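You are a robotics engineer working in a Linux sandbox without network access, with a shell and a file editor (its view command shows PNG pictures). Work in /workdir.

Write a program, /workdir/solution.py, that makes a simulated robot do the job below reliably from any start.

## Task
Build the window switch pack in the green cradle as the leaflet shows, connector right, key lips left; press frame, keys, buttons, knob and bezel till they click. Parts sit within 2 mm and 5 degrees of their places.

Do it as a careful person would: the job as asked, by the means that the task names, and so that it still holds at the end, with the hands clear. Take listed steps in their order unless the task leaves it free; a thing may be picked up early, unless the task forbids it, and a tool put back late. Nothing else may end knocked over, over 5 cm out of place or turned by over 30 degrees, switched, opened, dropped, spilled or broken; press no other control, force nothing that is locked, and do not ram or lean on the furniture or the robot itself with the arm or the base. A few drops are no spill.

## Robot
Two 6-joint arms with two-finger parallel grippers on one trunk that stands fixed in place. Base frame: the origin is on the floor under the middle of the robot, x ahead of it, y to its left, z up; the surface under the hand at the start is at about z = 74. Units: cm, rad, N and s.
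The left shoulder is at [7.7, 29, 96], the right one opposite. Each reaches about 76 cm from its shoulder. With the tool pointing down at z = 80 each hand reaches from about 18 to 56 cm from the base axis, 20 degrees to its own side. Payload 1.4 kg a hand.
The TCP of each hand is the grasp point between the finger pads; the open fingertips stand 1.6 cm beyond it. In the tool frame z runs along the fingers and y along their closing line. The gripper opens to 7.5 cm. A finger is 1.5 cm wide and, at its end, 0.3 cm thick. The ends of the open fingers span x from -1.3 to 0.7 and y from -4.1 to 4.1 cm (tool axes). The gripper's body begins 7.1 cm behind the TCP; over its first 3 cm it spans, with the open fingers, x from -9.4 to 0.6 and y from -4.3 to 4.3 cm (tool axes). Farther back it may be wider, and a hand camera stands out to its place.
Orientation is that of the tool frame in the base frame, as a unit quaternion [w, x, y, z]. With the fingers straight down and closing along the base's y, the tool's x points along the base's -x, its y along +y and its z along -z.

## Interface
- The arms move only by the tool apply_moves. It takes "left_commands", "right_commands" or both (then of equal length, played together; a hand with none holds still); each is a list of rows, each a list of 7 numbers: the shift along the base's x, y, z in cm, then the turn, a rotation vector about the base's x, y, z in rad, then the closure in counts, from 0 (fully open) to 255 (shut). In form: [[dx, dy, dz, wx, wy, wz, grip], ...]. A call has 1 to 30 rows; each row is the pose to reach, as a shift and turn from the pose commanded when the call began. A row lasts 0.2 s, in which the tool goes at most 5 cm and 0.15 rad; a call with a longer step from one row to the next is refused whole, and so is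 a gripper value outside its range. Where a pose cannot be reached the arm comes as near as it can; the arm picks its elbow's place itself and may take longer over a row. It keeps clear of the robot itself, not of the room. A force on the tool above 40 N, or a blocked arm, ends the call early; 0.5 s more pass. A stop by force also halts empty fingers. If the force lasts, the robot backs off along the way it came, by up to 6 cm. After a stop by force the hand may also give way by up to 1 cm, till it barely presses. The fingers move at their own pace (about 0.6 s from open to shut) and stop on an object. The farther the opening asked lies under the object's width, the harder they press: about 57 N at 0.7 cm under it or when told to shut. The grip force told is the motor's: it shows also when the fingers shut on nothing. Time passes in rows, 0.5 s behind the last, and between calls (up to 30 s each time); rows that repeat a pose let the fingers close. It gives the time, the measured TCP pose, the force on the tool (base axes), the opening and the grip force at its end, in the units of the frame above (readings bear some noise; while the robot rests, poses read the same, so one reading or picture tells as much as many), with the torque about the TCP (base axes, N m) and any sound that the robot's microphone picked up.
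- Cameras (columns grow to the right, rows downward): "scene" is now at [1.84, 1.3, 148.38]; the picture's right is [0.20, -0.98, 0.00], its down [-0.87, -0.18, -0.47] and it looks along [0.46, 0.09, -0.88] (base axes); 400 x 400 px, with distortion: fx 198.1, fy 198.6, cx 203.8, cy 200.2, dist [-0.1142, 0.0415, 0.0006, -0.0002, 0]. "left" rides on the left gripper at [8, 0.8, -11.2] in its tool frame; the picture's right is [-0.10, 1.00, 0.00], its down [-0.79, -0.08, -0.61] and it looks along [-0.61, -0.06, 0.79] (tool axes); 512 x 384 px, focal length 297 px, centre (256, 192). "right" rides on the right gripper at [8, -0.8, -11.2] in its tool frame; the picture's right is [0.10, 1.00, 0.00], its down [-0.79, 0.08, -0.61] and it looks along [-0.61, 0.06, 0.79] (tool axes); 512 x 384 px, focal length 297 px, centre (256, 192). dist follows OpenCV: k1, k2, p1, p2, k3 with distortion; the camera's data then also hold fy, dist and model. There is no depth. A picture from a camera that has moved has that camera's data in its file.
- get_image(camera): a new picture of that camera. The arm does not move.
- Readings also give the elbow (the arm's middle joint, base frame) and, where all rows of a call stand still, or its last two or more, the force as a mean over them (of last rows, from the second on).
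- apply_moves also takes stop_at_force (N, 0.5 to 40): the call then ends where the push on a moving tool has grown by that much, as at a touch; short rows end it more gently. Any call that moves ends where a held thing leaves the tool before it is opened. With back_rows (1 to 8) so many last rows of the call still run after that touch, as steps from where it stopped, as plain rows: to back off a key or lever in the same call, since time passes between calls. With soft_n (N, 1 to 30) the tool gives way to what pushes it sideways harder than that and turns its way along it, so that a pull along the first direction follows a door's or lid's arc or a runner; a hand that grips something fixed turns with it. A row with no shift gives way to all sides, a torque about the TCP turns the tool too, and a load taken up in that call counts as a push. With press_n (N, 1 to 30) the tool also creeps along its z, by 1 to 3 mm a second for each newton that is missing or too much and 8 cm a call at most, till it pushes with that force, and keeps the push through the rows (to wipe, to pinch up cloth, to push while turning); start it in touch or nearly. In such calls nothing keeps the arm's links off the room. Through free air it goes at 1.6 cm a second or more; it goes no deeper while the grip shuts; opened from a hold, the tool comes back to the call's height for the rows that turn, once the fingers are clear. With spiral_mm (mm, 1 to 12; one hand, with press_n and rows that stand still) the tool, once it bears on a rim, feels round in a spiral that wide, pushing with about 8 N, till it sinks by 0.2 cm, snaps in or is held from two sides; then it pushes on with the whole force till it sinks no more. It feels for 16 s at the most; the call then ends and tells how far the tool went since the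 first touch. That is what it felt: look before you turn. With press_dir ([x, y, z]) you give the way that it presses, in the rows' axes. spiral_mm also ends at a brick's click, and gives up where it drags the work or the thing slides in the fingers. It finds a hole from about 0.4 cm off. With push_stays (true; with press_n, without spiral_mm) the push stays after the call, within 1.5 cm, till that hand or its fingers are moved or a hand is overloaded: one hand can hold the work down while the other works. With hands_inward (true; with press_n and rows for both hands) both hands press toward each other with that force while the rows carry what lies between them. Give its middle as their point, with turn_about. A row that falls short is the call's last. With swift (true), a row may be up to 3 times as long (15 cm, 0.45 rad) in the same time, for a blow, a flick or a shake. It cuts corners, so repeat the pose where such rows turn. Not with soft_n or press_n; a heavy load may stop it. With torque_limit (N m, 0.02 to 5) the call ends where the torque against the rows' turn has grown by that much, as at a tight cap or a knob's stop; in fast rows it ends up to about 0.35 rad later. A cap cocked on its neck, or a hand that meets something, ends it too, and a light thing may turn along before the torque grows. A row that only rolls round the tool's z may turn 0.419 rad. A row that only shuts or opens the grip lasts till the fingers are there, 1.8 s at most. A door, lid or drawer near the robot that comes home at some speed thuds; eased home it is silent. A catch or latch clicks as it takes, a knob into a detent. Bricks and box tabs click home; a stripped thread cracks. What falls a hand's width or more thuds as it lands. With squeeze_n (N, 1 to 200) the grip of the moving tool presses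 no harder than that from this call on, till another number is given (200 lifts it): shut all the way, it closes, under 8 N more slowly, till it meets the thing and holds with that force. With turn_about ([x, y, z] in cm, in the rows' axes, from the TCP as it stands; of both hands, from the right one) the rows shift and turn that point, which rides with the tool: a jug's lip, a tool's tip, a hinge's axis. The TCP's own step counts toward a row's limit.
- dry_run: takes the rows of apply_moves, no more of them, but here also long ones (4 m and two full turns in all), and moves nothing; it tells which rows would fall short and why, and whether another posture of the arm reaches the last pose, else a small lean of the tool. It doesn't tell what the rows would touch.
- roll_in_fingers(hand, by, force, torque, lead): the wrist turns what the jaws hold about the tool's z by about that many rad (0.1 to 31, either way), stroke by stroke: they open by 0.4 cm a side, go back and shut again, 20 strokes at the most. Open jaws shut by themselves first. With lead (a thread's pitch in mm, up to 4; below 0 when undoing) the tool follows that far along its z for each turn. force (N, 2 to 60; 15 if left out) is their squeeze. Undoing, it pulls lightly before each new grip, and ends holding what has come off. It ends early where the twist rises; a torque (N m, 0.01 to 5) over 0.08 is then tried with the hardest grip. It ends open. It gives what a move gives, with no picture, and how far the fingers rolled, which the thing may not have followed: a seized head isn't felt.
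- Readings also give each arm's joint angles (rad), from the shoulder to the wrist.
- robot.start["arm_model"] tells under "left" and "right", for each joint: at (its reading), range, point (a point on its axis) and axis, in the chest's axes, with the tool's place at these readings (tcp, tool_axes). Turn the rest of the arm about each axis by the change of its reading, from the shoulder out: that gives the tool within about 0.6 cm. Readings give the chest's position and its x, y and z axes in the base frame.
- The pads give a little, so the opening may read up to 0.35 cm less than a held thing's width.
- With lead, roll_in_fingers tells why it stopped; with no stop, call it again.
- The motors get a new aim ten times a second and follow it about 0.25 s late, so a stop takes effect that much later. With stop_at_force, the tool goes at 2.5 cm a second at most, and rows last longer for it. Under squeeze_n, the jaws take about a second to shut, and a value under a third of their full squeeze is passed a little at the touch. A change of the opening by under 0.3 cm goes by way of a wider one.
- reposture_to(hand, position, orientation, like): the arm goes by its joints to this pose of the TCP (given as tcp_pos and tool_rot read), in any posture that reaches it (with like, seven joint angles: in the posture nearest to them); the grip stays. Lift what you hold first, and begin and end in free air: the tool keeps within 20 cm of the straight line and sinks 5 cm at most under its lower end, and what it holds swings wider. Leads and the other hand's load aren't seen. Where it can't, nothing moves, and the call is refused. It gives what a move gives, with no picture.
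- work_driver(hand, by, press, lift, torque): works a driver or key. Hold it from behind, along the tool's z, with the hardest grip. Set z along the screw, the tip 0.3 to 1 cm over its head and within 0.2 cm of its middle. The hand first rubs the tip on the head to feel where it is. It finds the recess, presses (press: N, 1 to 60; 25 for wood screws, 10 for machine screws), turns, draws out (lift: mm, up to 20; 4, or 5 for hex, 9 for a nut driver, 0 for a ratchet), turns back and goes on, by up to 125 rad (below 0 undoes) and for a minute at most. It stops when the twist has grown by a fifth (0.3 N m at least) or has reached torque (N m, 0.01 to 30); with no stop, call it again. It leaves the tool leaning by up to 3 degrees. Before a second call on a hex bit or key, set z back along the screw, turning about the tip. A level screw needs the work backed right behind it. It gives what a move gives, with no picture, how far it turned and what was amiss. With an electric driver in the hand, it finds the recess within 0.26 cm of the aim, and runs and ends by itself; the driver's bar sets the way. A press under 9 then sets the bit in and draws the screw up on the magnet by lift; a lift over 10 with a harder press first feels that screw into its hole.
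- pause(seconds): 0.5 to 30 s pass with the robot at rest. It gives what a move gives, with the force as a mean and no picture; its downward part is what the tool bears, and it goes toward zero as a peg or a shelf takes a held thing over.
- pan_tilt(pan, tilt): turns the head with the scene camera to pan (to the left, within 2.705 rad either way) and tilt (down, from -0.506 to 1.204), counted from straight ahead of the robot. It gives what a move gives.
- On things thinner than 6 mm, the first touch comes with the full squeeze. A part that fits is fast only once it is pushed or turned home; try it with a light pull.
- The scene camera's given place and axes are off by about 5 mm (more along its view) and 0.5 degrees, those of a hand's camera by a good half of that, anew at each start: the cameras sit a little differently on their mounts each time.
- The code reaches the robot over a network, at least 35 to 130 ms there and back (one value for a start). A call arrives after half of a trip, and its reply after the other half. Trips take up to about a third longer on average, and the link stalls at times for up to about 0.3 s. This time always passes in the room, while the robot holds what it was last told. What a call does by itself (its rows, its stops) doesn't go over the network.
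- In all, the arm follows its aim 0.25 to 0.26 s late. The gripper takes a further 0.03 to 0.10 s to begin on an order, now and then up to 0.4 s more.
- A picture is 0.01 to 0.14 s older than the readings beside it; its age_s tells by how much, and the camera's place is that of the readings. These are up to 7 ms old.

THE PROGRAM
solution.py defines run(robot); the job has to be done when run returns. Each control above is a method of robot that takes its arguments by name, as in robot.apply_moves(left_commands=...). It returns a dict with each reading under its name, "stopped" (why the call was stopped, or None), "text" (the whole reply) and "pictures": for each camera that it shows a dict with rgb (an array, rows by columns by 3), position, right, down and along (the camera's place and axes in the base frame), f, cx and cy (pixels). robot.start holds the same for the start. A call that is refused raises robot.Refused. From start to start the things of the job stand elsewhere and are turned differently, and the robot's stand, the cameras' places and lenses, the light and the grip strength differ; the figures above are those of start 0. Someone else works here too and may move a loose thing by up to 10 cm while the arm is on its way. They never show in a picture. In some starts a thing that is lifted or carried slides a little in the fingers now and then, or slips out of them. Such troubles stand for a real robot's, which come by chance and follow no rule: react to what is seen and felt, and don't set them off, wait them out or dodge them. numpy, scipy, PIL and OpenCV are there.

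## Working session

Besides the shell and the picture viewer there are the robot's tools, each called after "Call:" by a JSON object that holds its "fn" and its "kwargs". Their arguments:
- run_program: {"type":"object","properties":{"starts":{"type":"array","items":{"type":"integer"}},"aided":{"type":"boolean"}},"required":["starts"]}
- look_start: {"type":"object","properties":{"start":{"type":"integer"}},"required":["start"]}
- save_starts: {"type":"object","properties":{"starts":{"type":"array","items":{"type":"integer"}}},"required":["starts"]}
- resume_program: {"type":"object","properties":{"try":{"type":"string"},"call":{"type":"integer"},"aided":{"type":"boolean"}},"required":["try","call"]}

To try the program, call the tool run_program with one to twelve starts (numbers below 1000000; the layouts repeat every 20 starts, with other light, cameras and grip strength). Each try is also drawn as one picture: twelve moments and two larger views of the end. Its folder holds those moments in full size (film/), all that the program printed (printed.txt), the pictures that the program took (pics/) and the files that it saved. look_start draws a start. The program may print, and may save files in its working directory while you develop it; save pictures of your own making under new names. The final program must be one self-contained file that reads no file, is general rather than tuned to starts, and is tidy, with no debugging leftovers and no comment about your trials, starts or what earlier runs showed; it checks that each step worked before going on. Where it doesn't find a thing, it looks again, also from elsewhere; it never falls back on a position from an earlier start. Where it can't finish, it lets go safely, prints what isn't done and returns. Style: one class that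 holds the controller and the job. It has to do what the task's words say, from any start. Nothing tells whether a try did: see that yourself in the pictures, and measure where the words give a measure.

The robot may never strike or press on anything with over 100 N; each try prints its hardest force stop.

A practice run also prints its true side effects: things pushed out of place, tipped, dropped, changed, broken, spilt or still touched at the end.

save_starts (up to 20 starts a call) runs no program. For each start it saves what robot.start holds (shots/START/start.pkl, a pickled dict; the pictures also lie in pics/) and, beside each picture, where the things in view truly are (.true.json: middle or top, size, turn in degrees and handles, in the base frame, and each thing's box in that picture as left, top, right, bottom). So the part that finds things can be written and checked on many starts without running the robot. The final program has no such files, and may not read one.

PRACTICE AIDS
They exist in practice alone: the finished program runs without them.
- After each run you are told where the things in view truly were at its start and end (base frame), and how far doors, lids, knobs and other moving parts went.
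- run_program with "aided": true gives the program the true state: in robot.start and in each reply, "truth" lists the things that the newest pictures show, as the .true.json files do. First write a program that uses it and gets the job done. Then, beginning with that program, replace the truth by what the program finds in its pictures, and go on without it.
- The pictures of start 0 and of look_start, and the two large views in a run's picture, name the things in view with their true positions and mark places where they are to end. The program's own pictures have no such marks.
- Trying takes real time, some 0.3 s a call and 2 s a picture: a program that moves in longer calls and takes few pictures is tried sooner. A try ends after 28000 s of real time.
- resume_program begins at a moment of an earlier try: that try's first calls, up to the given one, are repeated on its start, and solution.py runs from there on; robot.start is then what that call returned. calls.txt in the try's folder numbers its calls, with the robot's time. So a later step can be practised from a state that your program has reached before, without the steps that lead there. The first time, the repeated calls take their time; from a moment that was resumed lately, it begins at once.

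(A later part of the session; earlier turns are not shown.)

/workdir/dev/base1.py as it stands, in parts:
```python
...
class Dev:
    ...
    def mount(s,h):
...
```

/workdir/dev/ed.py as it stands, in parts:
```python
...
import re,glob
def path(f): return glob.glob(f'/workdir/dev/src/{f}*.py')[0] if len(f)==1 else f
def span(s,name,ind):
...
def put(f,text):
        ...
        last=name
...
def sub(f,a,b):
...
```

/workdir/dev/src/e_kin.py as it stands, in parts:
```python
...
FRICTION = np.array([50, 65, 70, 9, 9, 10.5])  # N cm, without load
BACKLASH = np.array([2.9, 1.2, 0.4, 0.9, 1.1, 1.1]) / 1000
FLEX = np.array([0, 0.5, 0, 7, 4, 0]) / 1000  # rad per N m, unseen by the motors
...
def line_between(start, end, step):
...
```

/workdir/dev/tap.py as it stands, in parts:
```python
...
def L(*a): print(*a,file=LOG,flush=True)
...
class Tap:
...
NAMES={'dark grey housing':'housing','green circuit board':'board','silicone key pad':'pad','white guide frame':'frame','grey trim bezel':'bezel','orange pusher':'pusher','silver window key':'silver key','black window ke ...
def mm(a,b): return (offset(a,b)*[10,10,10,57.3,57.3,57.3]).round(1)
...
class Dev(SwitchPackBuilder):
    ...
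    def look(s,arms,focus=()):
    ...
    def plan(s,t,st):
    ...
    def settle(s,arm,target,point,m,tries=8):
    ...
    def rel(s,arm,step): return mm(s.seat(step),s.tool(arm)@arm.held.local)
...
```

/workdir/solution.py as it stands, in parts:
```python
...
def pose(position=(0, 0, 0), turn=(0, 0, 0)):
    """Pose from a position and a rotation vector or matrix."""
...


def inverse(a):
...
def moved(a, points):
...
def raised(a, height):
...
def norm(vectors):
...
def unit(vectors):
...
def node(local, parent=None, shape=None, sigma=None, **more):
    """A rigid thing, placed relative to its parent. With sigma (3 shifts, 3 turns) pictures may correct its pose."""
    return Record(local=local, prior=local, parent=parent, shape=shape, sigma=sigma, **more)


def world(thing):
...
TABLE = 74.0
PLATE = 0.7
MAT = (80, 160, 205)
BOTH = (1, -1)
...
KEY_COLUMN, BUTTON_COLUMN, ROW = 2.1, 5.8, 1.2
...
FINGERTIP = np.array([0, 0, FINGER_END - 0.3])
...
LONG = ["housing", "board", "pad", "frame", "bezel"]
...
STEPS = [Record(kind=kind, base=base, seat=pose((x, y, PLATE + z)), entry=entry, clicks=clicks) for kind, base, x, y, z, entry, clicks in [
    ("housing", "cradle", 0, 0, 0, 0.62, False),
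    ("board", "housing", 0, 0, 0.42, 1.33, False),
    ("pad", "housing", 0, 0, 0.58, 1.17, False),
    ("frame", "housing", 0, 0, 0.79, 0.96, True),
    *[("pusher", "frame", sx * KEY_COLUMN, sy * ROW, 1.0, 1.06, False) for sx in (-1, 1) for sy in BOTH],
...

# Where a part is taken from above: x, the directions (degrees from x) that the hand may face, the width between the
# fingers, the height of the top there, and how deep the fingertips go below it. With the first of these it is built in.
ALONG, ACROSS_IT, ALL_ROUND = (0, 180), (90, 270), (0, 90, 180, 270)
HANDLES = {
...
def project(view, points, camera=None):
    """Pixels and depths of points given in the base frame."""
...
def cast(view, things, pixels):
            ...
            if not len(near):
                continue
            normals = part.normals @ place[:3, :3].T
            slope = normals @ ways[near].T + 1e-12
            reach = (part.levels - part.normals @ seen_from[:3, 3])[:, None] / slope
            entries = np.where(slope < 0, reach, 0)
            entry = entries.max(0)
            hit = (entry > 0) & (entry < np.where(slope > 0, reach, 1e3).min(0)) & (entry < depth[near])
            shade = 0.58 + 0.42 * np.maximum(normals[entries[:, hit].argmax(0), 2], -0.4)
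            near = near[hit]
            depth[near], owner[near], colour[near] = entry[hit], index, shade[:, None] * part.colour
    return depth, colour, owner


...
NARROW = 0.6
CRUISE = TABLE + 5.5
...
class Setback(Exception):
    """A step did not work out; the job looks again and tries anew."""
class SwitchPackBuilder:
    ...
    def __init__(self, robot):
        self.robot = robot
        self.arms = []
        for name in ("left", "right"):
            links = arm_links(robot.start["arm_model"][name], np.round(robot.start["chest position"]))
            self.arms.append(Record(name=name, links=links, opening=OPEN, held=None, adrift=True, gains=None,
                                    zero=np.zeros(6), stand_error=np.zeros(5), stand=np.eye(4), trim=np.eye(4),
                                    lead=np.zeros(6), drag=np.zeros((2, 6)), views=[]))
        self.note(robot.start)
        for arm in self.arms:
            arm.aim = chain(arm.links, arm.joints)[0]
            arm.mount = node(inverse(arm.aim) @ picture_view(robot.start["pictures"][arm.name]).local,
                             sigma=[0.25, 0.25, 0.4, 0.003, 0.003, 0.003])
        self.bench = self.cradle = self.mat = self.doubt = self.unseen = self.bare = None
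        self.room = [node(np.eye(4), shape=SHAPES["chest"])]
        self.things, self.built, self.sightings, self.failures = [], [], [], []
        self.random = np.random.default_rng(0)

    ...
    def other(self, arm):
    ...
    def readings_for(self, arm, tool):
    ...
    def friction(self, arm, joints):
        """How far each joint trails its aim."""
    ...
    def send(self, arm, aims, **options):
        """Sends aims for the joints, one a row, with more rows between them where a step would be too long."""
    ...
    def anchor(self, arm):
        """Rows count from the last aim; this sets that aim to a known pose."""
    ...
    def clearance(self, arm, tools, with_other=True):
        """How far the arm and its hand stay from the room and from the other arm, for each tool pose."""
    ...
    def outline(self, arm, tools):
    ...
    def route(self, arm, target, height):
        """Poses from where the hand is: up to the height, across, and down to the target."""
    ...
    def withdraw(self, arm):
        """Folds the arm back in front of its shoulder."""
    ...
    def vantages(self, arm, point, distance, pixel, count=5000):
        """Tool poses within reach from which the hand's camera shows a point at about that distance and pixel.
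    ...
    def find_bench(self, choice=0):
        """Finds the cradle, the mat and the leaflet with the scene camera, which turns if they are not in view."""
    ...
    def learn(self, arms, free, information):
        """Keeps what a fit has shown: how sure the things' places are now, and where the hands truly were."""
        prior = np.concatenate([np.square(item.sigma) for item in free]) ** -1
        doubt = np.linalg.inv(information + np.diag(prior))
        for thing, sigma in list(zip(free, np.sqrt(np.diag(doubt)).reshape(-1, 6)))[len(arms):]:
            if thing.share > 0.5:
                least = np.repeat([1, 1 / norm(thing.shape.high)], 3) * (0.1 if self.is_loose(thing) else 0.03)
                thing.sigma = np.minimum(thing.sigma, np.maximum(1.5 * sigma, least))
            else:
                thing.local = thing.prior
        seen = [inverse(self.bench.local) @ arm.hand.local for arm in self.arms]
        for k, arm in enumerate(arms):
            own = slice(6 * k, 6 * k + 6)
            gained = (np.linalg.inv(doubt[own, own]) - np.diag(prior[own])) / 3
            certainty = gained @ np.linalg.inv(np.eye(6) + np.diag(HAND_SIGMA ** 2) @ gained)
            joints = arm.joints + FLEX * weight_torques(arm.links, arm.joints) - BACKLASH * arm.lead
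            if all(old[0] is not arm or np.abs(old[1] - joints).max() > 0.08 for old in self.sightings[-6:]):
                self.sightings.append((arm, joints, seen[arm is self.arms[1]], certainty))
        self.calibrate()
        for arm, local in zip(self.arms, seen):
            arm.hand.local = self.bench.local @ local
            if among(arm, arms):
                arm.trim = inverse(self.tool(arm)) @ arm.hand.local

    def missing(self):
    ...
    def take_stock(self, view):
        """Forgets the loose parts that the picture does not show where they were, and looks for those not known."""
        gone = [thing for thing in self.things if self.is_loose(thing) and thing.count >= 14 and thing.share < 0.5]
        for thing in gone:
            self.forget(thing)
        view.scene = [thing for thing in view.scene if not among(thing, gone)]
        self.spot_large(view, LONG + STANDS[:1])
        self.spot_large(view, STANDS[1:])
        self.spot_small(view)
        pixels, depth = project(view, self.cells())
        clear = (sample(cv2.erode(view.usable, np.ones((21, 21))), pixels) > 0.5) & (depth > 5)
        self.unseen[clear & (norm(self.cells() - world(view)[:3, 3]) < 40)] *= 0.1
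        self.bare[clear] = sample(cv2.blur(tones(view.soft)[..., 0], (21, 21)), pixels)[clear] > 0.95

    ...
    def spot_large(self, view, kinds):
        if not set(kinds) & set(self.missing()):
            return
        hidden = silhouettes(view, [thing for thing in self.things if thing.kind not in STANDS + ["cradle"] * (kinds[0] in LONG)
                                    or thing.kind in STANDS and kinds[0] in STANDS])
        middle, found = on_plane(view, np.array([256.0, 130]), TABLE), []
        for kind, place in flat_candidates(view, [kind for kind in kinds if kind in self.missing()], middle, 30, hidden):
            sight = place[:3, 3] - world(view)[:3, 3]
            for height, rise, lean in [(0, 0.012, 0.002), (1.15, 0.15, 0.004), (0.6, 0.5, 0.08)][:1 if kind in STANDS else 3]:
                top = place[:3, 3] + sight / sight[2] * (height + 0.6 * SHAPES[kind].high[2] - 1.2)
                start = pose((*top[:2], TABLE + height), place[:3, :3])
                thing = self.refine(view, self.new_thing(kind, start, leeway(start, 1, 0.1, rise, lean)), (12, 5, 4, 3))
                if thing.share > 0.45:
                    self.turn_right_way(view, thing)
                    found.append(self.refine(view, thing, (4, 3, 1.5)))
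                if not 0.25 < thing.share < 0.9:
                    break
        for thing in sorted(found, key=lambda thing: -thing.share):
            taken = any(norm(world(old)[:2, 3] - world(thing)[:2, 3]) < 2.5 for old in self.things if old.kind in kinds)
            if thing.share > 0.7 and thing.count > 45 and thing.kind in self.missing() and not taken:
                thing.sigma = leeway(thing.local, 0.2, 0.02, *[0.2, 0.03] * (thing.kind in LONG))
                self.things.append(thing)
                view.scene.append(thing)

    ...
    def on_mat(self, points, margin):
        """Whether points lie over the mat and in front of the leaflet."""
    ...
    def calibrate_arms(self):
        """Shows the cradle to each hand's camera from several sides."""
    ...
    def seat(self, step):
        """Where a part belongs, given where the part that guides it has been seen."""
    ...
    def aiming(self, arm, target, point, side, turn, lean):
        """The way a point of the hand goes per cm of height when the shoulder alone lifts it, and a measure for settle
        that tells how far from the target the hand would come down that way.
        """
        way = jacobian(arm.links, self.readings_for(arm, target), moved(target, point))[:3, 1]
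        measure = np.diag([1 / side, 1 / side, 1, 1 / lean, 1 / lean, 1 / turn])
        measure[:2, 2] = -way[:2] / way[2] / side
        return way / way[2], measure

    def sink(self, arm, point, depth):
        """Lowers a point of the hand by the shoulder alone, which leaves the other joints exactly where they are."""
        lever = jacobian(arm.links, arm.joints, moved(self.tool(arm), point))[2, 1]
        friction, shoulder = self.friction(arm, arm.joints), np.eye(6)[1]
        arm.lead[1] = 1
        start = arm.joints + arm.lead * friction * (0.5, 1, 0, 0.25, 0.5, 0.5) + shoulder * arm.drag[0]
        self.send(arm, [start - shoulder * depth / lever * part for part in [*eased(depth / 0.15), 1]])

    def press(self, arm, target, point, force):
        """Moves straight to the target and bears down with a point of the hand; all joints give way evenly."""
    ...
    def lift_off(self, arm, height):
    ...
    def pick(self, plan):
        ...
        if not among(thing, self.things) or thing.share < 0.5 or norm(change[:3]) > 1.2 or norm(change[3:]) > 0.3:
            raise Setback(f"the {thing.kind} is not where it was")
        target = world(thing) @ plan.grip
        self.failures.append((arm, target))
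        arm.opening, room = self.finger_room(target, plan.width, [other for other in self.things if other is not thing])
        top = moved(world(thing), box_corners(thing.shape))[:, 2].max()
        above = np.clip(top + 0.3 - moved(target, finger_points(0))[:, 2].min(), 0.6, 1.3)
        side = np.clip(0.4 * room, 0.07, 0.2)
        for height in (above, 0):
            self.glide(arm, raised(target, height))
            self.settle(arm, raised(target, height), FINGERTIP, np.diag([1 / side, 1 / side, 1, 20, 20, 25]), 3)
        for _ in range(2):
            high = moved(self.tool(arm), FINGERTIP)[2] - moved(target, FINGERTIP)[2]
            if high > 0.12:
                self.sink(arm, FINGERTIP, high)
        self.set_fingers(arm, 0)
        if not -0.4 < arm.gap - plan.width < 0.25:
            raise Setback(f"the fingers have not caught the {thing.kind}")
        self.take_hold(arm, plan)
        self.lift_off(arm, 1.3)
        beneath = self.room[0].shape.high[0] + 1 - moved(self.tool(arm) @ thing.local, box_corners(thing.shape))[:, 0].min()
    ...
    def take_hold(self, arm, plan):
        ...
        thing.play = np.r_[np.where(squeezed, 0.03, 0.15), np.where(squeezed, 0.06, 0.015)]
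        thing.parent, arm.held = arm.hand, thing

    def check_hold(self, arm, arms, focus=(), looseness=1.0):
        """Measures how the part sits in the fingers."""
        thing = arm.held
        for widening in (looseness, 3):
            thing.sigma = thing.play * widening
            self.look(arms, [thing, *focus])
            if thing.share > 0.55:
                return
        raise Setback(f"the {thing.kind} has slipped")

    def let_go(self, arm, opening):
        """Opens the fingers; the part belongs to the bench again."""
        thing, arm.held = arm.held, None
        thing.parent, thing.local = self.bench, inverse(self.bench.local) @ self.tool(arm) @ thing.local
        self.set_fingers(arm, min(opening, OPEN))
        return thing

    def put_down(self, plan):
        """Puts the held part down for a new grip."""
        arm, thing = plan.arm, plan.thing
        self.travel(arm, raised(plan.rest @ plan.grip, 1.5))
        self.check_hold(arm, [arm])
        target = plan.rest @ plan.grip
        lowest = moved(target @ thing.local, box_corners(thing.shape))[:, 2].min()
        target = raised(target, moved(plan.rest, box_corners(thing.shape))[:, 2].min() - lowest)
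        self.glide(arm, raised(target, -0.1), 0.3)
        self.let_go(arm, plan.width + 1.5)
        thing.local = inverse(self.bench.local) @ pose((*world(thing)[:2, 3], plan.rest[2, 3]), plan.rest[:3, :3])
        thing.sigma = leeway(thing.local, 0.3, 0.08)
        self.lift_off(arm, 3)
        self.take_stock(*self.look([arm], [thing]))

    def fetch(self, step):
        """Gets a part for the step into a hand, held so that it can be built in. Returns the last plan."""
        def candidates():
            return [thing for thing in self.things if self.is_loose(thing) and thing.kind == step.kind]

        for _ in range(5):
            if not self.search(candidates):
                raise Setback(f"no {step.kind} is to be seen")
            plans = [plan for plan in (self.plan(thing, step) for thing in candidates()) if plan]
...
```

View /tmp/m.png

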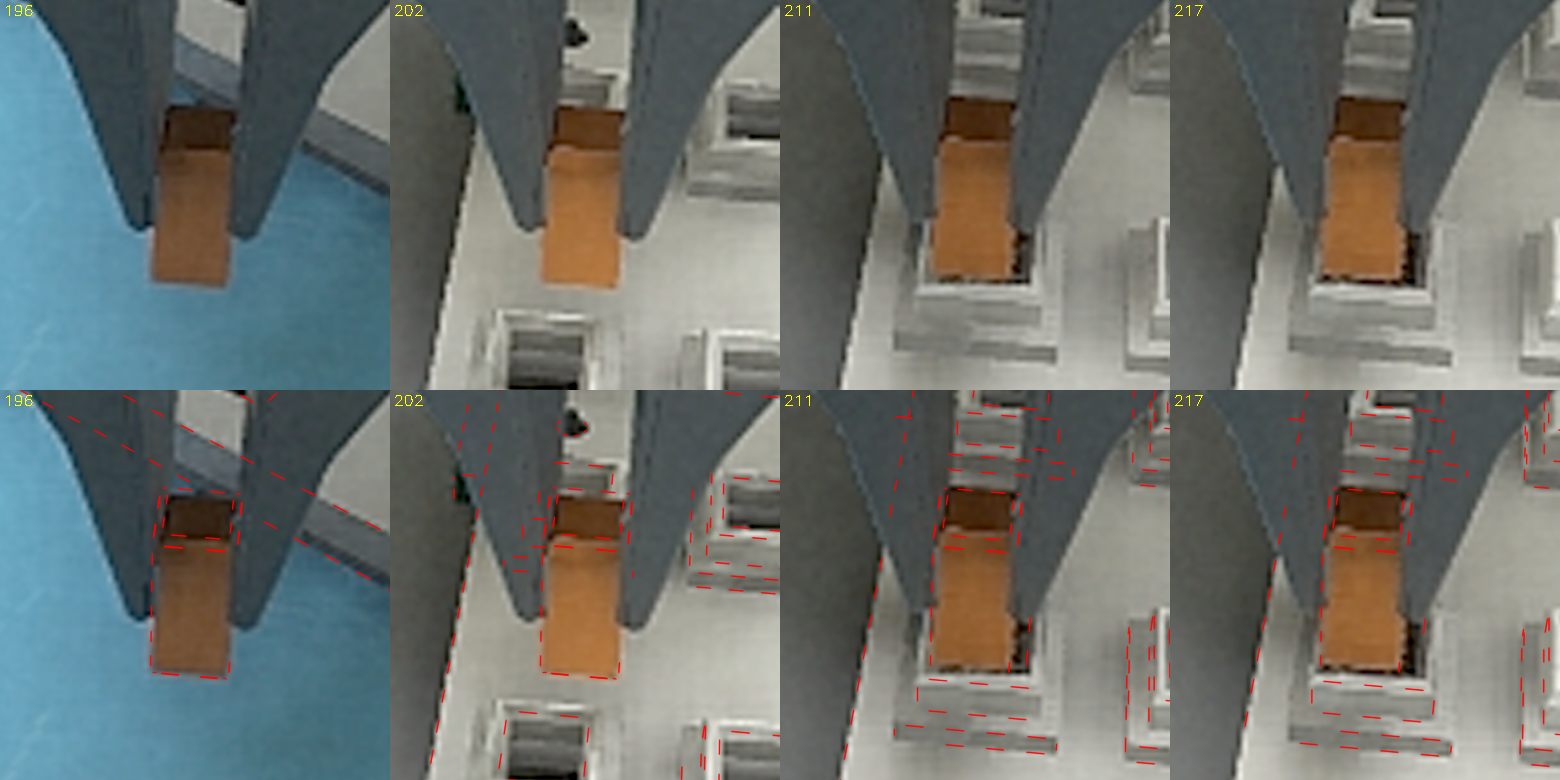

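```bash
cd /workdir/dev; git init -q . 2>/dev/null; cat src/e_lgrip.py >> src/e_kin.py; rm src/e_lgrip.py; git add -A src *.py >/dev/null 2>&1; git commit -qm wip 2>&1 | tail -1
cat > /tmp/a.py <<'E'
import sys;sys.path.insert(0,'/workdir/dev')
from ed import *
sub('b','PLATE = 0.7','PLATE = 0.8')
s=open(path('b')).read()
a=s.index('    ("housing", "cradle", 0, 0, 0,');b=s.index(']]\n\n# Where a part')
s=s[:a]+'''    ("housing", "cradle", 0, 0, 0.1, 0.55, False),
    ("board", "housing", 0, 0, 0.62, 1.15, False),
    ("pad", "housing", 0, 0, 0.76, 1.0, False),
    ("frame", "housing", 0, 0, 1.03, 0.7, True),
    *[("pusher", "frame", sx * KEY_COLUMN, sy * ROW, 1.2, 1.1, False) for sx in (-1, 1) for sy in BOTH],
    *[("silver key", "frame", -KEY_COLUMN, sy * ROW, 1.79, 1.4, True) for sy in BOTH],
    *[("black key", "frame", KEY_COLUMN, sy * ROW, 1.79, 1.4, True) for sy in BOTH],
    ("red button", "frame", -BUTTON_COLUMN, -ROW, 1.9, 0.65, True),
    ("knob", "frame", -BUTTON_COLUMN, ROW, 1.9, 0.65, True),
    ("green button", "frame", BUTTON_COLUMN, -ROW, 1.9, 0.65, True),
    ("blue button", "frame", BUTTON_COLUMN, ROW, 1.9, 0.65, True),
    ("bezel", "housing", 0, 0, 0.89, 1.8, True),
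'''+s[b:]
open(path('b'),'w').write(s)
sub('c','''            shade = 0.58 + 0.42 * np.maximum(normals[entries[:, hit].argmax(0), 2], -0.4)
''','''            shade = 0.58 + 0.42 * thing.lit * np.maximum(normals[entries[:, hit].argmax(0), 2], -0.4)
''')
sub('a','shape=shape, sigma=sigma, **more)','shape=shape, sigma=sigma, lit=True, **more)')
sub('f','drag=np.zeros((2, 6)), views=[]','drag=DRAG.copy(), moves=np.zeros((2, 6)), views=[]')
sub('e','BACKLASH =','DRAG = np.array([[0, -5, -6, 0, 0, 0], [0, -1, -1, 0, 0, 0]]) / 1000  # rad more than that, forth and back\nBACKLASH =')
put('f','''
    def follow(self, arm, tools, rest=1):
        """Leads the hand through true poses in free air. Each joint is aimed ahead by what its friction holds it back;
        what it still falls short by tunes the next moves.
        """
        aims, last, lead, run = [], arm.joints - BACKLASH * arm.lead, arm.lead, np.zeros(6)
        for tool in tools:
            joints = self.readings_for(arm, tool)
            lead = np.clip(lead + (joints - last) / 0.002, -1, 1)
            aims.append(joints + lead * (BACKLASH + self.friction(arm, joints) + np.where(lead > 0, *arm.drag)))
            last, run = joints, run * (run * (joints - last) > 0) + joints - last
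        self.send(arm, aims + aims[-1:] * rest)
        telling = np.array([run > 0.02, run < -0.02])
        arm.lead, arm.moves = lead, arm.moves + telling
        short = np.clip((last + BACKLASH * lead - arm.joints) * lead, -0.01, 0.01)
        arm.drag += telling * short / np.minimum(arm.moves + 2, 10)

    def glide(self, arm, target, step=0.45):
        """A slow straight move."""
        self.follow(arm, line_between(self.tool(arm), target, step))

    def best_route(self, arm, target):
        """The lowest route that keeps clear, how clear it keeps, and how much nearer the other arm is than the room."""
        routes = [self.route(arm, target, CRUISE + extra) for extra in (0, 6, 14)]
        gaps = [min(self.clearance(arm, np.array(across + down)).min(), 1) for _, across, down in routes]
        best = np.argmax(np.array(gaps) - (0, 0.2, 0.4))
        up, across, down = routes[best]
        return up + across + down, gaps[best], min(self.clearance(arm, np.array(across + down), False).min(), 1) - gaps[best]

    def travel(self, arm, target, insist=False):
        """Takes the hand to a pose through free air; the other arm makes way if need be."""
        if arm.adrift:
            start = self.tool(arm)
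            if start[2, 3] < CRUISE + 1:
                self.follow(arm, line_between(start, raised(start, CRUISE + 2 - start[2, 3]), 1.5))
            self.anchor(arm)
        if not insist and self.best_route(arm, target)[2] > 1:
            self.withdraw(self.other(arm))
        self.follow(arm, self.best_route(arm, target)[0], 2)
''')
sub('i',"shoulder * arm.drag[0]\n","shoulder * arm.drag[0] / 2\n")
sub('i',"np.diag([1 / side, 1 / side, 1, 1 / lean","np.diag([1 / side, 1 / side, 0, 1 / lean")
sub('i','''        for height in (above, 0):
            self.glide(arm, raised(target, height))
            self.settle(arm, raised(target, height), FINGERTIP, np.diag([1 / side, 1 / side, 1, 20, 20, 25]), 3)
        for _ in range(2):
            high = moved(self.tool(arm), FINGERTIP)[2] - moved(target, FINGERTIP)[2]
            if high > 0.12:
                self.sink(arm, FINGERTIP, high)
''','''        way, measure = self.aiming(arm, target, FINGERTIP, side, 0.04, 0.05)
        for hover in (raised(target, above), pose(0.15 * way) @ target):
            self.glide(arm, hover)
            self.settle(arm, hover, FINGERTIP, measure, 3)
        for _ in range(3):
            high = moved(self.tool(arm), FINGERTIP)[2] - moved(target, FINGERTIP)[2]
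            if high > 0.1:
                self.sink(arm, FINGERTIP, high)
''')
sub('i',"thing.parent, arm.held = arm.hand, thing","thing.parent, thing.lit, thing.width, arm.held = arm.hand, thing.kind in LONG, plan.width, thing")
sub('i',"thing, arm.held = arm.held, None\n","thing, arm.held, thing.lit = arm.held, None, True\n")
put('i','''
    def check_hold(self, arm, arms, focus=(), looseness=1.0):
        """Measures how the part sits in the fingers."""
        thing = arm.held
        if abs(arm.gap + 0.1 - thing.width) > 0.35:
            raise Setback(f"the {thing.kind} has slipped")
        thing.sigma = thing.play * looseness
        self.look(arms, [thing, *focus])
        if thing.share < 0.6:
            local, share = thing.local, thing.share
            thing.sigma = thing.play * 3
            self.look(arms, [thing, *focus])
            if thing.share < share + 0.1:
                thing.local, thing.share = local, share
        if thing.share < 0.3 and thing.count > 10:
            raise Setback(f"the {thing.kind} has slipped")

    def watch(self, worker, point):
        """Brings the other hand's camera to where it sees a point under the worker's hand from the side."""
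        arm, tool = self.other(worker), self.tool(worker)
        tools, sights, cost = self.vantages(arm, point, 21, (256, 105), 15000)
        here = self.tool(arm)
        eye = here @ arm.mount.local
        pixel, depth = project(Record(focal=297, centre=np.array([256, 192])), point, eye)
        if depth > 0 and (np.abs(pixel - (256, 100)) < (190, 55)).all():
            tools, sights = np.concatenate([tools, [here]]), np.vstack([sights, unit(eye[:3, 3] - point)])
            cost = np.r_[cost, 8 * np.log(norm(eye[:3, 3] - point) / 21) ** 2 - 0.3]
        centres, radii = self.outline(worker, np.array([raised(tool, -2.5), raised(tool, 2)]))
        centres, radii = centres.reshape(-1, 3), np.tile(radii, 2)
        own, own_radii = self.outline(arm, tools)
        room = ((norm(own[:, :, None] - centres) - radii).min(2) - own_radii).min(1)
        along = np.clip(sights @ (centres - point).T, 0, 25)
        blocked = (radii - norm(point + sights[:, None] * along[..., None] - centres))[:, radii > 1.7].max(1)
        own_sight = unit(moved(tool, worker.mount.local[:3, 3]) - point)
        cost = (cost + np.maximum(5.5 - room, 0) + np.maximum(blocked + 1, 0) + 3 * (sights @ own_sight) ** 4
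                + 8 * np.maximum(0.5 - sights[:, 2], 0))
        arm.opening = NARROW
        for vantage in tools[np.argsort(cost)[:15]]:
            if np.array_equal(vantage, here) and arm.gap < NARROW + 0.5:
                return
            if self.best_route(arm, vantage)[1] > -0.5:
                return self.travel(arm, vantage, insist=True)

    def insert(self, plan, step):
        """Brings the held part over its place by what both cameras show, and sets it in."""
        arm, thing = plan.arm, plan.thing
        guides = [other for other in self.things if other is self.cradle or other.kind == step.base and other.step]
        long = step.kind in LONG

        def target(height):
            return raised(self.seat(step), height) @ inverse(thing.local)

        self.travel(arm, target(step.entry + 1.8))
        self.watch(arm, self.seat(step)[:3, 3] + (0, 0, step.entry))
        self.check_hold(arm, self.arms, guides)
        way, measure = self.aiming(arm, target(step.entry), thing.local[:3, 3], 0.05, *((0.009, 0.03) if long else (0.04, 0.07)))
        for round_number in range(6):
            hover, point = pose(0.35 * way) @ target(step.entry), thing.local[:3, 3]
            miss = moved(hover, point) - moved(self.tool(arm), point)
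            if round_number and self.settle(arm, hover, point, measure, 0) < 1 + 0.15 * round_number:
                break
            if miss[2] > 0.3:
                self.lift_off(arm, miss[2] + 0.7)
            if norm(miss) > 0.5 or miss[2] > 0.3:
                self.glide(arm, hover, 0.3)
            self.settle(arm, hover, point, measure, 4)
            self.check_hold(arm, self.arms, guides, 0.3)
        point = thing.local[:3, 3]
        self.sink(arm, point, moved(self.tool(arm), point)[2] - self.seat(step)[2, 3] - step.entry + 0.2)
        return point
''')
sub('g','''            if thing.share > 0.5:
                least''','''            if thing.share > (0.5 if thing.lit else 0.3):
                least''')
sub('g','thing.count >= 14 and thing.share < 0.5]','thing.count >= 14 and thing.share < 0.4]')
sub('g','''            if thing.share > 0.7 and thing.count > 45 and thing.kind in self.missing() and not taken:''','''            plausible = thing.share > 0.7 and thing.count > 45 and self.on_mat(world(thing)[:3, 3], -1)
            if plausible and thing.kind in self.missing() and not taken:''')
E
python3 /tmp/a.py
cat > e12.py <<'E'
def run(robot):
    t=Tap(robot); b=Dev(t)
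    def tr(th):
        c=[x for x in t.truth if NAMES.get(x['name'])==th.kind]
        if c: x=min(c,key=lambda x:norm(x['centre']-world(th)[:3,3]));return x['centre'],x['yaw'],x['tilt'],x['foot_top_z']
    try:
        b.find_bench(); b.calibrate_arms()
        for step in STEPS:
            L('=====',step.kind,t.n)
            for k in range(3):
                try: plan=b.fetch(step);break
                except Setback as e: L('SETBACK',e);assert not any(a.held for a in b.arms)
            arm,th=plan.arm,plan.thing;L('gap',arm.gap,plan.width)
            point=b.insert(plan,step);L('sunk',b.rel(arm,step))
            T=b.seat(step)@inverse(th.local);n=len(t.odd)
            for f in ([1,5,10,16,24] if step.clicks else [1]):
                lo=b.press(arm,raised(T,.4*(step.kind in('board','pad'))),point,f);L('press',f,t.n,mm(b.seat(step),lo@th.local),b.rel(arm,step)[2])
                if len(t.odd)>n: break
            th.sigma=th.play;b.look(b.arms,[th]);L('seen',mm(b.seat(step),world(th)),tr(th))
            b.let_go(arm,plan.width+(.35 if 'key' in step.kind else .8));b.lift_off(arm,3)
            th.step=step;b.built.append(th);th.sigma=np.array([.1,.1,.2,.03,.03,.03])
            if step.kind in('board','pad','pusher'): th.local=inverse(b.bench.local)@b.seat(step)
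            b.look(b.arms,[th]);L('BUILT',step.kind,mm(b.seat(step),world(th)),round(th.share,2),tr(th))
            if step.kind=='frame': b.things=[x for x in b.things if x.kind not in('board','pad')]
    except Exception: L(traceback.format_exc()); print('EXC')
E
cat src/*.py tap.py e12.py > ../solution.py; python3 -c "import ast;ast.parse(open('/workdir/solution.py').read())"
```

```text
bash: line 114: git: command not found
```

Call:
{"fn": "run_program", "kwargs": {"starts": [0,1,4,10], "aided": true}}

```text
start 0: the program ran to its end; ended at 270 s after 174 calls; force stops 0; side effects: none; picture: runs/015_start0/film.png
truly, at the start (base frame, cm): dark grey housing middle [48.8, 21.3, 74.9], turned -50.0 degrees; green circuit board middle [36.4, 23.7, 75.4], turned -47.0 degrees; silicone key pad middle [30.8, 15.3, 75.5], turned -49.0 degrees; orange pusher middle [54.9, -10.3, 75.0], turned 49.0 degrees; orange pusher middle [61.3, -17.2, 75.0], turned -13.0 degrees; orange pusher middle [50.1, -7.4, 75.0], turned 111.0 degrees; orange pusher middle [37.4, -8.1, 75.0], turned -38.0 degrees; white guide frame middle [24.7, 11.5, 75.7], turned -48.0 degrees; silver window key middle [59.9, 8.5, 74.9], turned -61.0 degrees; silver window key middle [64.5, -4.9, 74.9], turned -56.0 degrees; black window key middle [59.0, -0.6, 74.9], turned -62.0 degrees; black window key middle [58.5, -6.1, 74.9], turned -75.0 degrees; red push button middle [39.2, -1.1, 74.7], turned 80.0 degrees; blue push button middle [32.5, 0.3, 74.7], turned -71.0 degrees; green push button middle [30.1, 2.6, 74.7], turned -155.0 degrees; black mirror knob middle [47.8, -13.2, 75.0], turned 45.0 degrees
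truly, at the end (base frame, cm): dark grey housing middle [50.4, 7.6, 75.7], turned -45.0 degrees; silicone key pad middle [49.9, 8.1, 75.8], turned -45.0 degrees; orange pusher middle [54.9, -10.3, 75.0], turned 49.0 degrees; orange pusher middle [50.1, -7.4, 75.0], turned 111.0 degrees; orange pusher middle [37.4, -8.1, 75.0], turned -38.0 degrees; white guide frame middle [24.7, 11.5, 75.7], turned -48.0 degrees; silver window key middle [59.9, 8.5, 74.9], turned -61.0 degrees; silver window key middle [64.5, -4.9, 74.9], turned -56.0 degrees; black window key middle [59.0, -0.6, 74.9], turned -62.0 degrees; black window key middle [58.5, -6.1, 74.9], turned -75.0 degrees; red push button middle [39.2, -1.1, 74.7], turned 80.0 degrees; blue push button middle [32.5, 0.3, 74.7], turned -71.0 degrees; green push button middle [30.1, 2.6, 74.7], turned -155.0 degrees; black mirror knob middle [47.8, -13.2, 75.0], turned 45.0 degrees; grey trim bezel middle [71.0, 0.3, 74.7], turned -67.0 degrees; grey tray middle [13.7, 38.4, 75.1], turned -45.0 degrees
EXC

start 1: the program ran to its end; ended at 1143 s after 735 calls; force stops 0; side effects: none; picture: runs/015_start1/film.png
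truly, at the start (base frame, cm): dark grey housing middle [55.8, 13.3, 74.9], turned -94.0 degrees; green circuit board middle [46.0, 11.3, 75.4], turned -90.0 degrees; silicone key pad middle [36.6, 11.3, 75.5], turned -99.0 degrees; orange pusher middle [42.8, 20.5, 75.0], turned 120.0 degrees; orange pusher middle [33.4, -21.7, 75.0], turned 154.0 degrees; orange pusher middle [35.6, -26.1, 75.0], turned 153.0 degrees; orange pusher middle [52.7, -29.1, 75.0], turned -58.0 degrees; white guide frame middle [28.1, 12.0, 75.7], turned -84.0 degrees; silver window key middle [48.3, -22.1, 74.9], turned -78.0 degrees; silver window key middle [48.8, -30.5, 74.9], turned -74.0 degrees; black window key middle [38.3, -22.3, 74.9], turned -122.0 degrees; black window key middle [37.3, -34.7, 74.9], turned -114.0 degrees; red push button middle [33.6, 1.1, 74.7], turned -158.0 degrees; blue push button middle [32.3, -30.2, 74.7], turned -154.0 degrees; green push button middle [40.5, 0.7, 74.7], turned -128.0 degrees; black mirror knob middle [27.1, -0.2, 75.0], turned 138.0 degrees
truly, at the end (base frame, cm): dark grey housing middle [46.0, -10.2, 75.7], turned -90.0 degrees; white guide frame middle [46.0, -9.5, 76.7], turned -90.0 degrees; silver window key middle [47.2, -7.2, 77.5], turned -90.0 degrees; silver window key middle [44.8, -7.2, 77.5], turned -90.0 degrees; black window key middle [44.8, -11.4, 77.5], turned -90.0 degrees; black window key middle [47.2, -11.4, 77.5], turned -90.0 degrees; red push button middle [44.8, -3.7, 77.5], turned 89.0 degrees; blue push button middle [47.2, -15.3, 77.5], turned 90.0 degrees; green push button middle [44.8, -15.3, 77.5], turned 90.0 degrees; black mirror knob middle [47.2, -3.7, 77.7], turned 40.0 degrees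; grey trim bezel middle [55.9, -13.7, 74.7], turned -98.0 degrees; leaflet middle [73.0, -5.0, 87.3], turned -87.0 degrees; grey tray middle [41.8, 37.5, 75.1], turned -90.0 degrees
EXC

start 4: the program ran to its end; ended at 1090 s after 740 calls; force stops 0; side effects: none; picture: runs/015_start4/film.png
truly, at the start (base frame, cm): dark grey housing middle [54.1, 28.2, 74.9], turned -41.0 degrees; green circuit board middle [39.9, 27.6, 75.4], turned -58.0 degrees; silicone key pad middle [33.6, 22.7, 75.5], turned -44.0 degrees; orange pusher middle [41.3, 16.1, 75.0], turned 131.0 degrees; orange pusher middle [64.5, -2.2, 75.0], turned 17.0 degrees; orange pusher middle [61.2, 20.4, 75.0], turned 144.0 degrees; orange pusher middle [40.5, 6.4, 75.0], turned -173.0 degrees; white guide frame middle [27.9, 15.2, 75.7], turned -49.0 degrees; silver window key middle [62.3, 2.6, 74.9], turned -24.0 degrees; silver window key middle [59.5, -9.7, 74.9], turned -66.0 degrees; black window key middle [55.1, -4.1, 74.9], turned -53.0 degrees; red push button middle [50.6, -6.8, 74.7], turned -166.0 degrees; blue push button middle [48.6, 39.8, 74.7], turned -4.0 degrees; green push button middle [49.7, -15.1, 74.7], turned 56.0 degrees; black mirror knob middle [38.9, 0.3, 75.0], turned 25.0 degrees; grey trim bezel middle [72.4, 4.4, 74.7], turned 128.0 degrees
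truly, at the end (base frame, cm): grey trim bezel middle [41.5, -3.3, 74.7], turned 120.0 degrees
EXC

start 10: the program ran to its end; ended at 67 s after 28 calls; force stops 0; side effects: none; picture: runs/015_start10/film.png
truly, at the start (base frame, cm): dark grey housing middle [56.0, -13.1, 74.9], turned -89.0 degrees; green circuit board middle [46.9, -14.5, 75.4], turned -98.0 degrees; silicone key pad middle [37.3, -12.5, 75.5], turned -89.0 degrees; orange pusher middle [36.5, -45.3, 75.0], turned -75.0 degrees; orange pusher middle [29.3, -63.0, 75.0], turned 19.0 degrees; orange pusher middle [31.2, -34.7, 75.0], turned 123.0 degrees; orange pusher middle [25.0, -54.1, 75.0], turned 151.0 degrees; white guide frame middle [30.5, -13.3, 75.7], turned -88.0 degrees; silver window key middle [45.1, -45.7, 74.9], turned -95.0 degrees; silver window key middle [48.2, -53.7, 74.9], turned -91.0 degrees; black window key middle [44.2, -53.6, 74.9], turned -77.0 degrees; black window key middle [28.1, -45.2, 74.9], turned -109.0 degrees; red push button middle [30.1, -27.1, 74.7], turned -120.0 degrees; green push button middle [40.1, -33.5, 74.7], turned -158.0 degrees; black mirror knob middle [40.7, -45.7, 75.0], turned -11.0 degrees; grey trim bezel middle [56.8, -45.5, 74.7], turned -90.0 degrees
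truly, at the end (base frame, cm): dark grey housing middle [56.0, -13.1, 74.9], turned -89.0 degrees; green circuit board middle [46.9, -14.5, 75.4], turned -98.0 degrees; silicone key pad middle [37.3, -12.5, 75.5], turned -89.0 degrees; orange pusher middle [36.5, -45.3, 75.0], turned -75.0 degrees; orange pusher middle [31.2, -34.7, 75.0], turned 123.0 degrees; silver window key middle [45.1, -45.7, 74.9], turned -95.0 degrees; silver window key middle [48.2, -53.7, 74.9], turned -91.0 degrees; black window key middle [44.2, -53.6, 74.9], turned -77.0 degrees; black window key middle [28.1, -45.2, 74.9], turned -109.0 degrees; blue push button middle [54.8, -24.9, 74.7], turned 134.0 degrees; green push button middle [40.1, -33.5, 74.7], turned -158.0 degrees; black mirror knob middle [40.7, -45.7, 75.0], turned -11.0 degrees; grey trim bezel middle [56.8, -45.5, 74.7], turned -90.0 degrees; leaflet middle [72.7, -46.0, 87.3], turned -95.0 degrees; grey tray middle [41.8, 12.5, 75.1], turned -90.0 degrees
EXC
```

```bash
cd /workdir/runs; mkdir -p /workdir/dev/bak; cp -r /workdir/dev/src /workdir/dev/bak/r15; for s in 0 1 4 10; do echo "--- $s"; tail -3 015_start$s/log.txt | head -2 | cut -c1-200; grep SETB 015_start$s/log.txt; done; grep -E "^(=====|sunk|press|seen|BUILT|gap|   !)" 015_start1/log.txt | cut -c1-140
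```

```text
--- 0
Refused: row 14 steps farther than a row can; nothing moved
SETBACK the left arm stopped short: None
SETBACK the left arm stopped short: None
SETBACK the left arm stopped short: None
--- 1
Refused: row 3 steps farther than a row can; nothing moved
SETBACK the bezel is not where it was
SETBACK the bezel is not where it was
SETBACK the bezel is not where it was
--- 4
Refused: row 17 steps farther than a row can; nothing moved
SETBACK the silver key is not where it was
SETBACK the bezel is not where it was
SETBACK the bezel is not where it was
SETBACK no bezel is to be seen
--- 10
           ^^^^
UnboundLocalError: cannot access local variable 'plan' where it is not associated with a value
SETBACK the right arm stopped short: None
SETBACK the right arm stopped short: None
SETBACK the right arm stopped short: None
===== housing 23
gap 4.9 5.0
sunk [-0.9 -1.4  2.5 -1.   0.2  0.2]
press 1 63 [ 0.4 -1.8  0.9 -0.1  0.1 -0.1] -0.8
seen [-0.4 -0.1  0.5 -0.2  0.  -0.1] ([46.0, -10.2, 75.7], -90.0, 0, [74.8, 76.6])
BUILT housing [-0.2 -0.3  0.3  0.1 -0.   0.1] 0.8 ([46.0, -10.2, 75.7], -90.0, 0, [74.8, 76.6])
===== board 69
gap 4.3 4.4
sunk [ 0.9 -1.1  8.9 -1.  -0.4 -0.3]
press 1 110 [ 1.1 -0.2  8.3 -0.  -0.  -0.2] 8.4
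seen [ 0.1 -0.9  9.4 -0.1  0.  -0.2] ([45.9, -9.5, 76.4], -90.0, 0, [76.3, 76.5])
BUILT board [-0.2 -0.1  0.1  0.   0.1  0.1] 0.9 ([45.9, -9.5, 75.5], -90.0, 0, [75.4, 75.6])
===== pad 116
gap 4.28 4.44
sunk [ 1.3 -1.2  6.9 -0.8 -0.6 -0. ]
press 1 142 [ 1.5  0.6  6.6  0.4  0.  -0.1] 5.3
seen [ 0.5 -0.3  6.5  0.3 -0.  -0.2] ([45.9, -9.5, 76.4], -90.0, 0, [76.2, 76.7])
BUILT pad [ 0.3  0.9 -0.1  0.   0.1  0.1] 0.97 ([46.1, -9.5, 75.8], -90.0, 0, [75.6, 76.0])
===== frame 148
gap 4.9 5.04
sunk [ 0.3 -1.7  4.9 -0.6 -0.8 -0. ]
press 1 186 [ 2.5 -0.4  1.5 -0.3 -0.5 -0.3] 2.4
press 5 188 [ 0.4 -1.3  0.5 -0.1 -0.5  0. ] 2.2
press 10 190 [ 0.5 -1.6 -0.3 -0.1 -0.5  0.2] 2.1
press 16 192 [ 1.  -2.2 -1.6 -0.1 -0.7  0.3] 2.1
press 24 194 [ 2.2 -3.9 -3.8 -0.6 -1.1  0.3] 1.9
seen [-0.1 -0.4  2.2  0.  -0.5  0.1] ([46.0, -9.5, 76.9], -90.0, 0, [76.1, 77.6])
BUILT frame [ 0.4 -0.3  1.4  0.1 -0.   0.4] 0.74 ([46.0, -9.5, 76.8], -90.0, 0, [76.1, 77.5])
===== pusher 200
gap 0.68 0.8
sunk [ 0.8 -0.8  9.4 -1.6 -0.3 -0.2]
press 1 238 [-1.5 -0.4  3.4  0.   0.5  0.1] 2.2
seen [ 0.2  1.1  3.2  0.1  0.5 -0.4] ([47.2, -7.4, 77.4], 89.0, 3, [76.3, 78.4])
BUILT pusher [-0.3  0.8 -0.3  3.8 -0.2 -2.4] 0.87 ([47.1, -7.4, 77.0], 90.0, 0, [76.0, 78.0])
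===== pusher 244
gap 0.68 0.8
sunk [ 0.5 -0.4  9.3 -1.  -2.2 -1. ]
   ! 286 apply_moves {'heard': 'snap'}
press 1 287 [-1.2  0.7  3.9 -0.2  0.5 -0.3] 3.8
seen [ 0.2 -0.   4.3 -0.3  0.6 -0.5] ([44.7, -7.4, 77.4], -1.0, 3, [76.4, 78.4])
BUILT pusher [ 1.6  0.9 -1.6  0.5 -3.4 -1. ] 0.78 ([44.8, -7.4, 77.0], 0.0, 0, [76.0, 78.0])
===== pusher 293
gap 0.7 0.8
sunk [ 0.9 -0.6  9.3 -0.9 -0.7 -0.2]
press 1 330 [-1.2 -0.3  3.9 -0.4  0.2  0. ] 5.1
seen [ 0.4 -0.3  5.4 -0.4  0.4 -0.2] ([47.2, -11.6, 77.5], 179.0, 1, [76.5, 78.5])
BUILT pusher [ 0.3  0.3 -0.7  0.7 -1.7 -0.3] 0.77 ([47.2, -11.5, 77.0], 180.0, 0, [76.0, 78.0])
===== pusher 336
gap 0.68 0.8
sunk [-0.  -0.9  8.1 -0.2  1.3  0.5]
press 1 380 [-1.3  0.2  1.  -0.6 -0.2  0.1] 2.7
seen [-1.2 -0.8  3.6  0.3 -1.8  0.5] ([44.8, -11.7, 77.2], 1.0, 2, [76.2, 78.2])
BUILT pusher [ 0.   0.  -0.6 -0.  -1.4  1. ] 0.89 ([44.8, -11.6, 77.0], 0.0, 0, [76.0, 78.0])
===== silver key 386
gap 1.77 1.88
sunk [ 1.4 -0.6 11.2 -0.9 -1.6 -0.8]
press 1 405 [ 2.4  0.7  0.9  0.4 -0.4 -0.3] 0.3
   ! 406 apply_moves {'heard': 'snap'}
press 5 407 [ 0.6 -1.1 -2.2 -0.4 -0.5 -0. ] -0.3
seen [ 0.3  0.   0.1  0.3 -1.7 -0.2] ([47.2, -7.3, 77.5], -90.0, 1, [76.6, 78.5])
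BUILT silver key [-0.9 -0.4 -0.4 -1.2  2.4  0.8] 0.62 ([47.2, -7.3, 77.5], -91.0, 0, [76.6, 78.5])
===== silver key 413
gap 1.8 1.88
sunk [ 1.3 -0.9 11.7 -1.1 -0.  -0.6]
press 1 436 [ 1.7 -3.7  4.1 -0.8 -0.8 -0. ] 5.3
   ! 437 apply_moves {'heard': 'snap'}
press 5 438 [ 2.1 -0.9 -1.2 -0.3 -0.2 -0.5] 0.3
seen [-0.4  0.  -0.  -0.2  0.3 -0.1] ([44.8, -7.3, 77.5], -90.0, 2, [76.6, 78.5])
BUILT silver key [-0.9 -0.1 -0.3 -0.   2.4  0.4] 0.68 ([44.8, -7.2, 77.5], -90.0, 0, [76.6, 78.5])
===== black key 444
gap 1.8 1.88
sunk [ 1.2 -1.6 10.4 -1.5 -1.6 -1. ]
press 1 464 [ 3.9 -2.   5.2  0.  -0.8 -0.5] 4.3
   ! 465 apply_moves {'heard': 'snap'}
press 5 466 [ 0.1 -1.1 -2.4 -0.4 -0.6 -0.2] -0.3
seen [-1.  -0.1  0.1 -0.1  0.9 -0.4] ([47.2, -11.4, 77.5], -90.0, 2, [76.5, 78.5])
BUILT black key [-0.5 -0.3  0.3 -0.4  2.2  1. ] 0.64 ([47.2, -11.4, 77.5], -90.0, 0, [76.6, 78.5])
===== black key 472
gap 1.8 1.88
sunk [ 0.9 -1.9  9.3 -1.1 -2.4 -0.4]
press 1 494 [ 3.7 -2.5  4.9 -0.1 -0.7 -0.6] 4.0
   ! 495 apply_moves {'heard': 'snap'}
press 5 496 [ 0.4 -1.3 -2.2 -0.3 -0.7 -0.2] -0.2
seen [-0.5  0.1  0.3 -0.   2.4  0.4] ([44.8, -11.4, 77.5], -90.0, 2, [76.6, 78.5])
BUILT black key [-0.7  0.2  0.4  3.4 -0.3 -0.4] 0.64 ([44.8, -11.4, 77.5], -90.0, 0, [76.6, 78.5])
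===== red button 502
gap 1.3 1.4
sunk [ 1.1 -1.   3.9 -2.  -0.6 -0.3]
press 1 540 [ 0.5  0.6  2.2 -0.3  0.3 -0.4] 0.9
press 5 542 [ 1.  -0.4 -0.4 -0.4  0.2 -0.4] 0.8
   ! 543 apply_moves {'heard': 'snap'}
press 10 544 [ 1.1 -1.7 -2.7 -0.4  0.2 -0.3] -0.2
seen [ 0.2  0.  -0.   2.6  0.2 -0.2] ([44.7, -3.7, 77.4], 90.0, 5, [76.6, 78.3])
BUILT red button [0.4 0.3 0.2 2.4 0.2 0.1] 0.7 ([44.8, -3.7, 77.5], 90.0, 0, [76.7, 78.2])
===== knob 550
gap 1.35 1.48
sunk [ 0.8 -1.2  3.3 -2.3 -1.7 -0.3]
press 1 594 [-1.1 -1.   2.5  0.1  0.   0. ] 1.2
press 5 596 [ 1.1 -1.1 -1.5 -0.2 -0.2 -0.3] 1.7
   ! 597 apply_moves {'heard': 'snap'}
press 10 598 [ 1.3 -1.4 -2.2 -0.5 -0.4 -0.2] 0.4
seen [ 0.5 -0.1  0.7 -0.4  0.  -0. ] ([47.2, -3.7, 77.7], 40.0, 3, [76.6, 78.8])
BUILT knob [ 1.1 -0.7  1.1 -1.9 -2.4 -0.4] 0.9 ([47.2, -3.7, 77.7], 40.0, 0, [76.7, 78.8])
===== green button 604
gap 1.3 1.4
sunk [ 0.7 -0.6  4.5 -0.7  0.   0.1]
press 1 642 [-1.2 -1.   0.3 -0.4 -0.   0.3] 1.3
press 5 644 [ 0.7 -0.1  0.5 -0.1  0.2  0.1] 0.8
   ! 645 apply_moves {'heard': 'snap'}
press 10 646 [ 1.  -1.1 -2.4 -0.4 -0.  -0.1] 0.0
seen [-0.1 -0.  -0.  -0.5  0.2  0. ] ([44.8, -15.3, 77.4], 90.0, 1, [76.7, 78.2])
BUILT green button [-0.   0.3 -0.2  0.1 -0.  -0. ] 0.89 ([44.8, -15.3, 77.5], 90.0, 0, [76.7, 78.2])
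===== blue button 652
gap 1.32 1.4
sunk [ 0.4 -0.4  4.  -0.9 -0.7  0.4]
press 1 679 [ 0.2  0.4  1.6  0.5 -0.3  0.3] 0.4
press 5 681 [ 0.6 -0.2 -1.3 -0.3 -0.6  0.4] 0.8
   ! 682 apply_moves {'heard': 'snap'}
press 10 683 [ 1.7  0.2 -1.6  0.7 -0.6  0.3] -1.3
seen [ 0.8  0.2  0.2  0.7 -0.6  0.3] ([47.2, -15.3, 77.4], 90.0, 4, [76.6, 78.3])
BUILT blue button [ 0.6  0.2 -0.2  0.6 -0.2  0.1] 0.81 ([47.2, -15.3, 77.5], 90.0, 0, [76.7, 78.2])
===== bezel 689
gap 7.5 1.4
```

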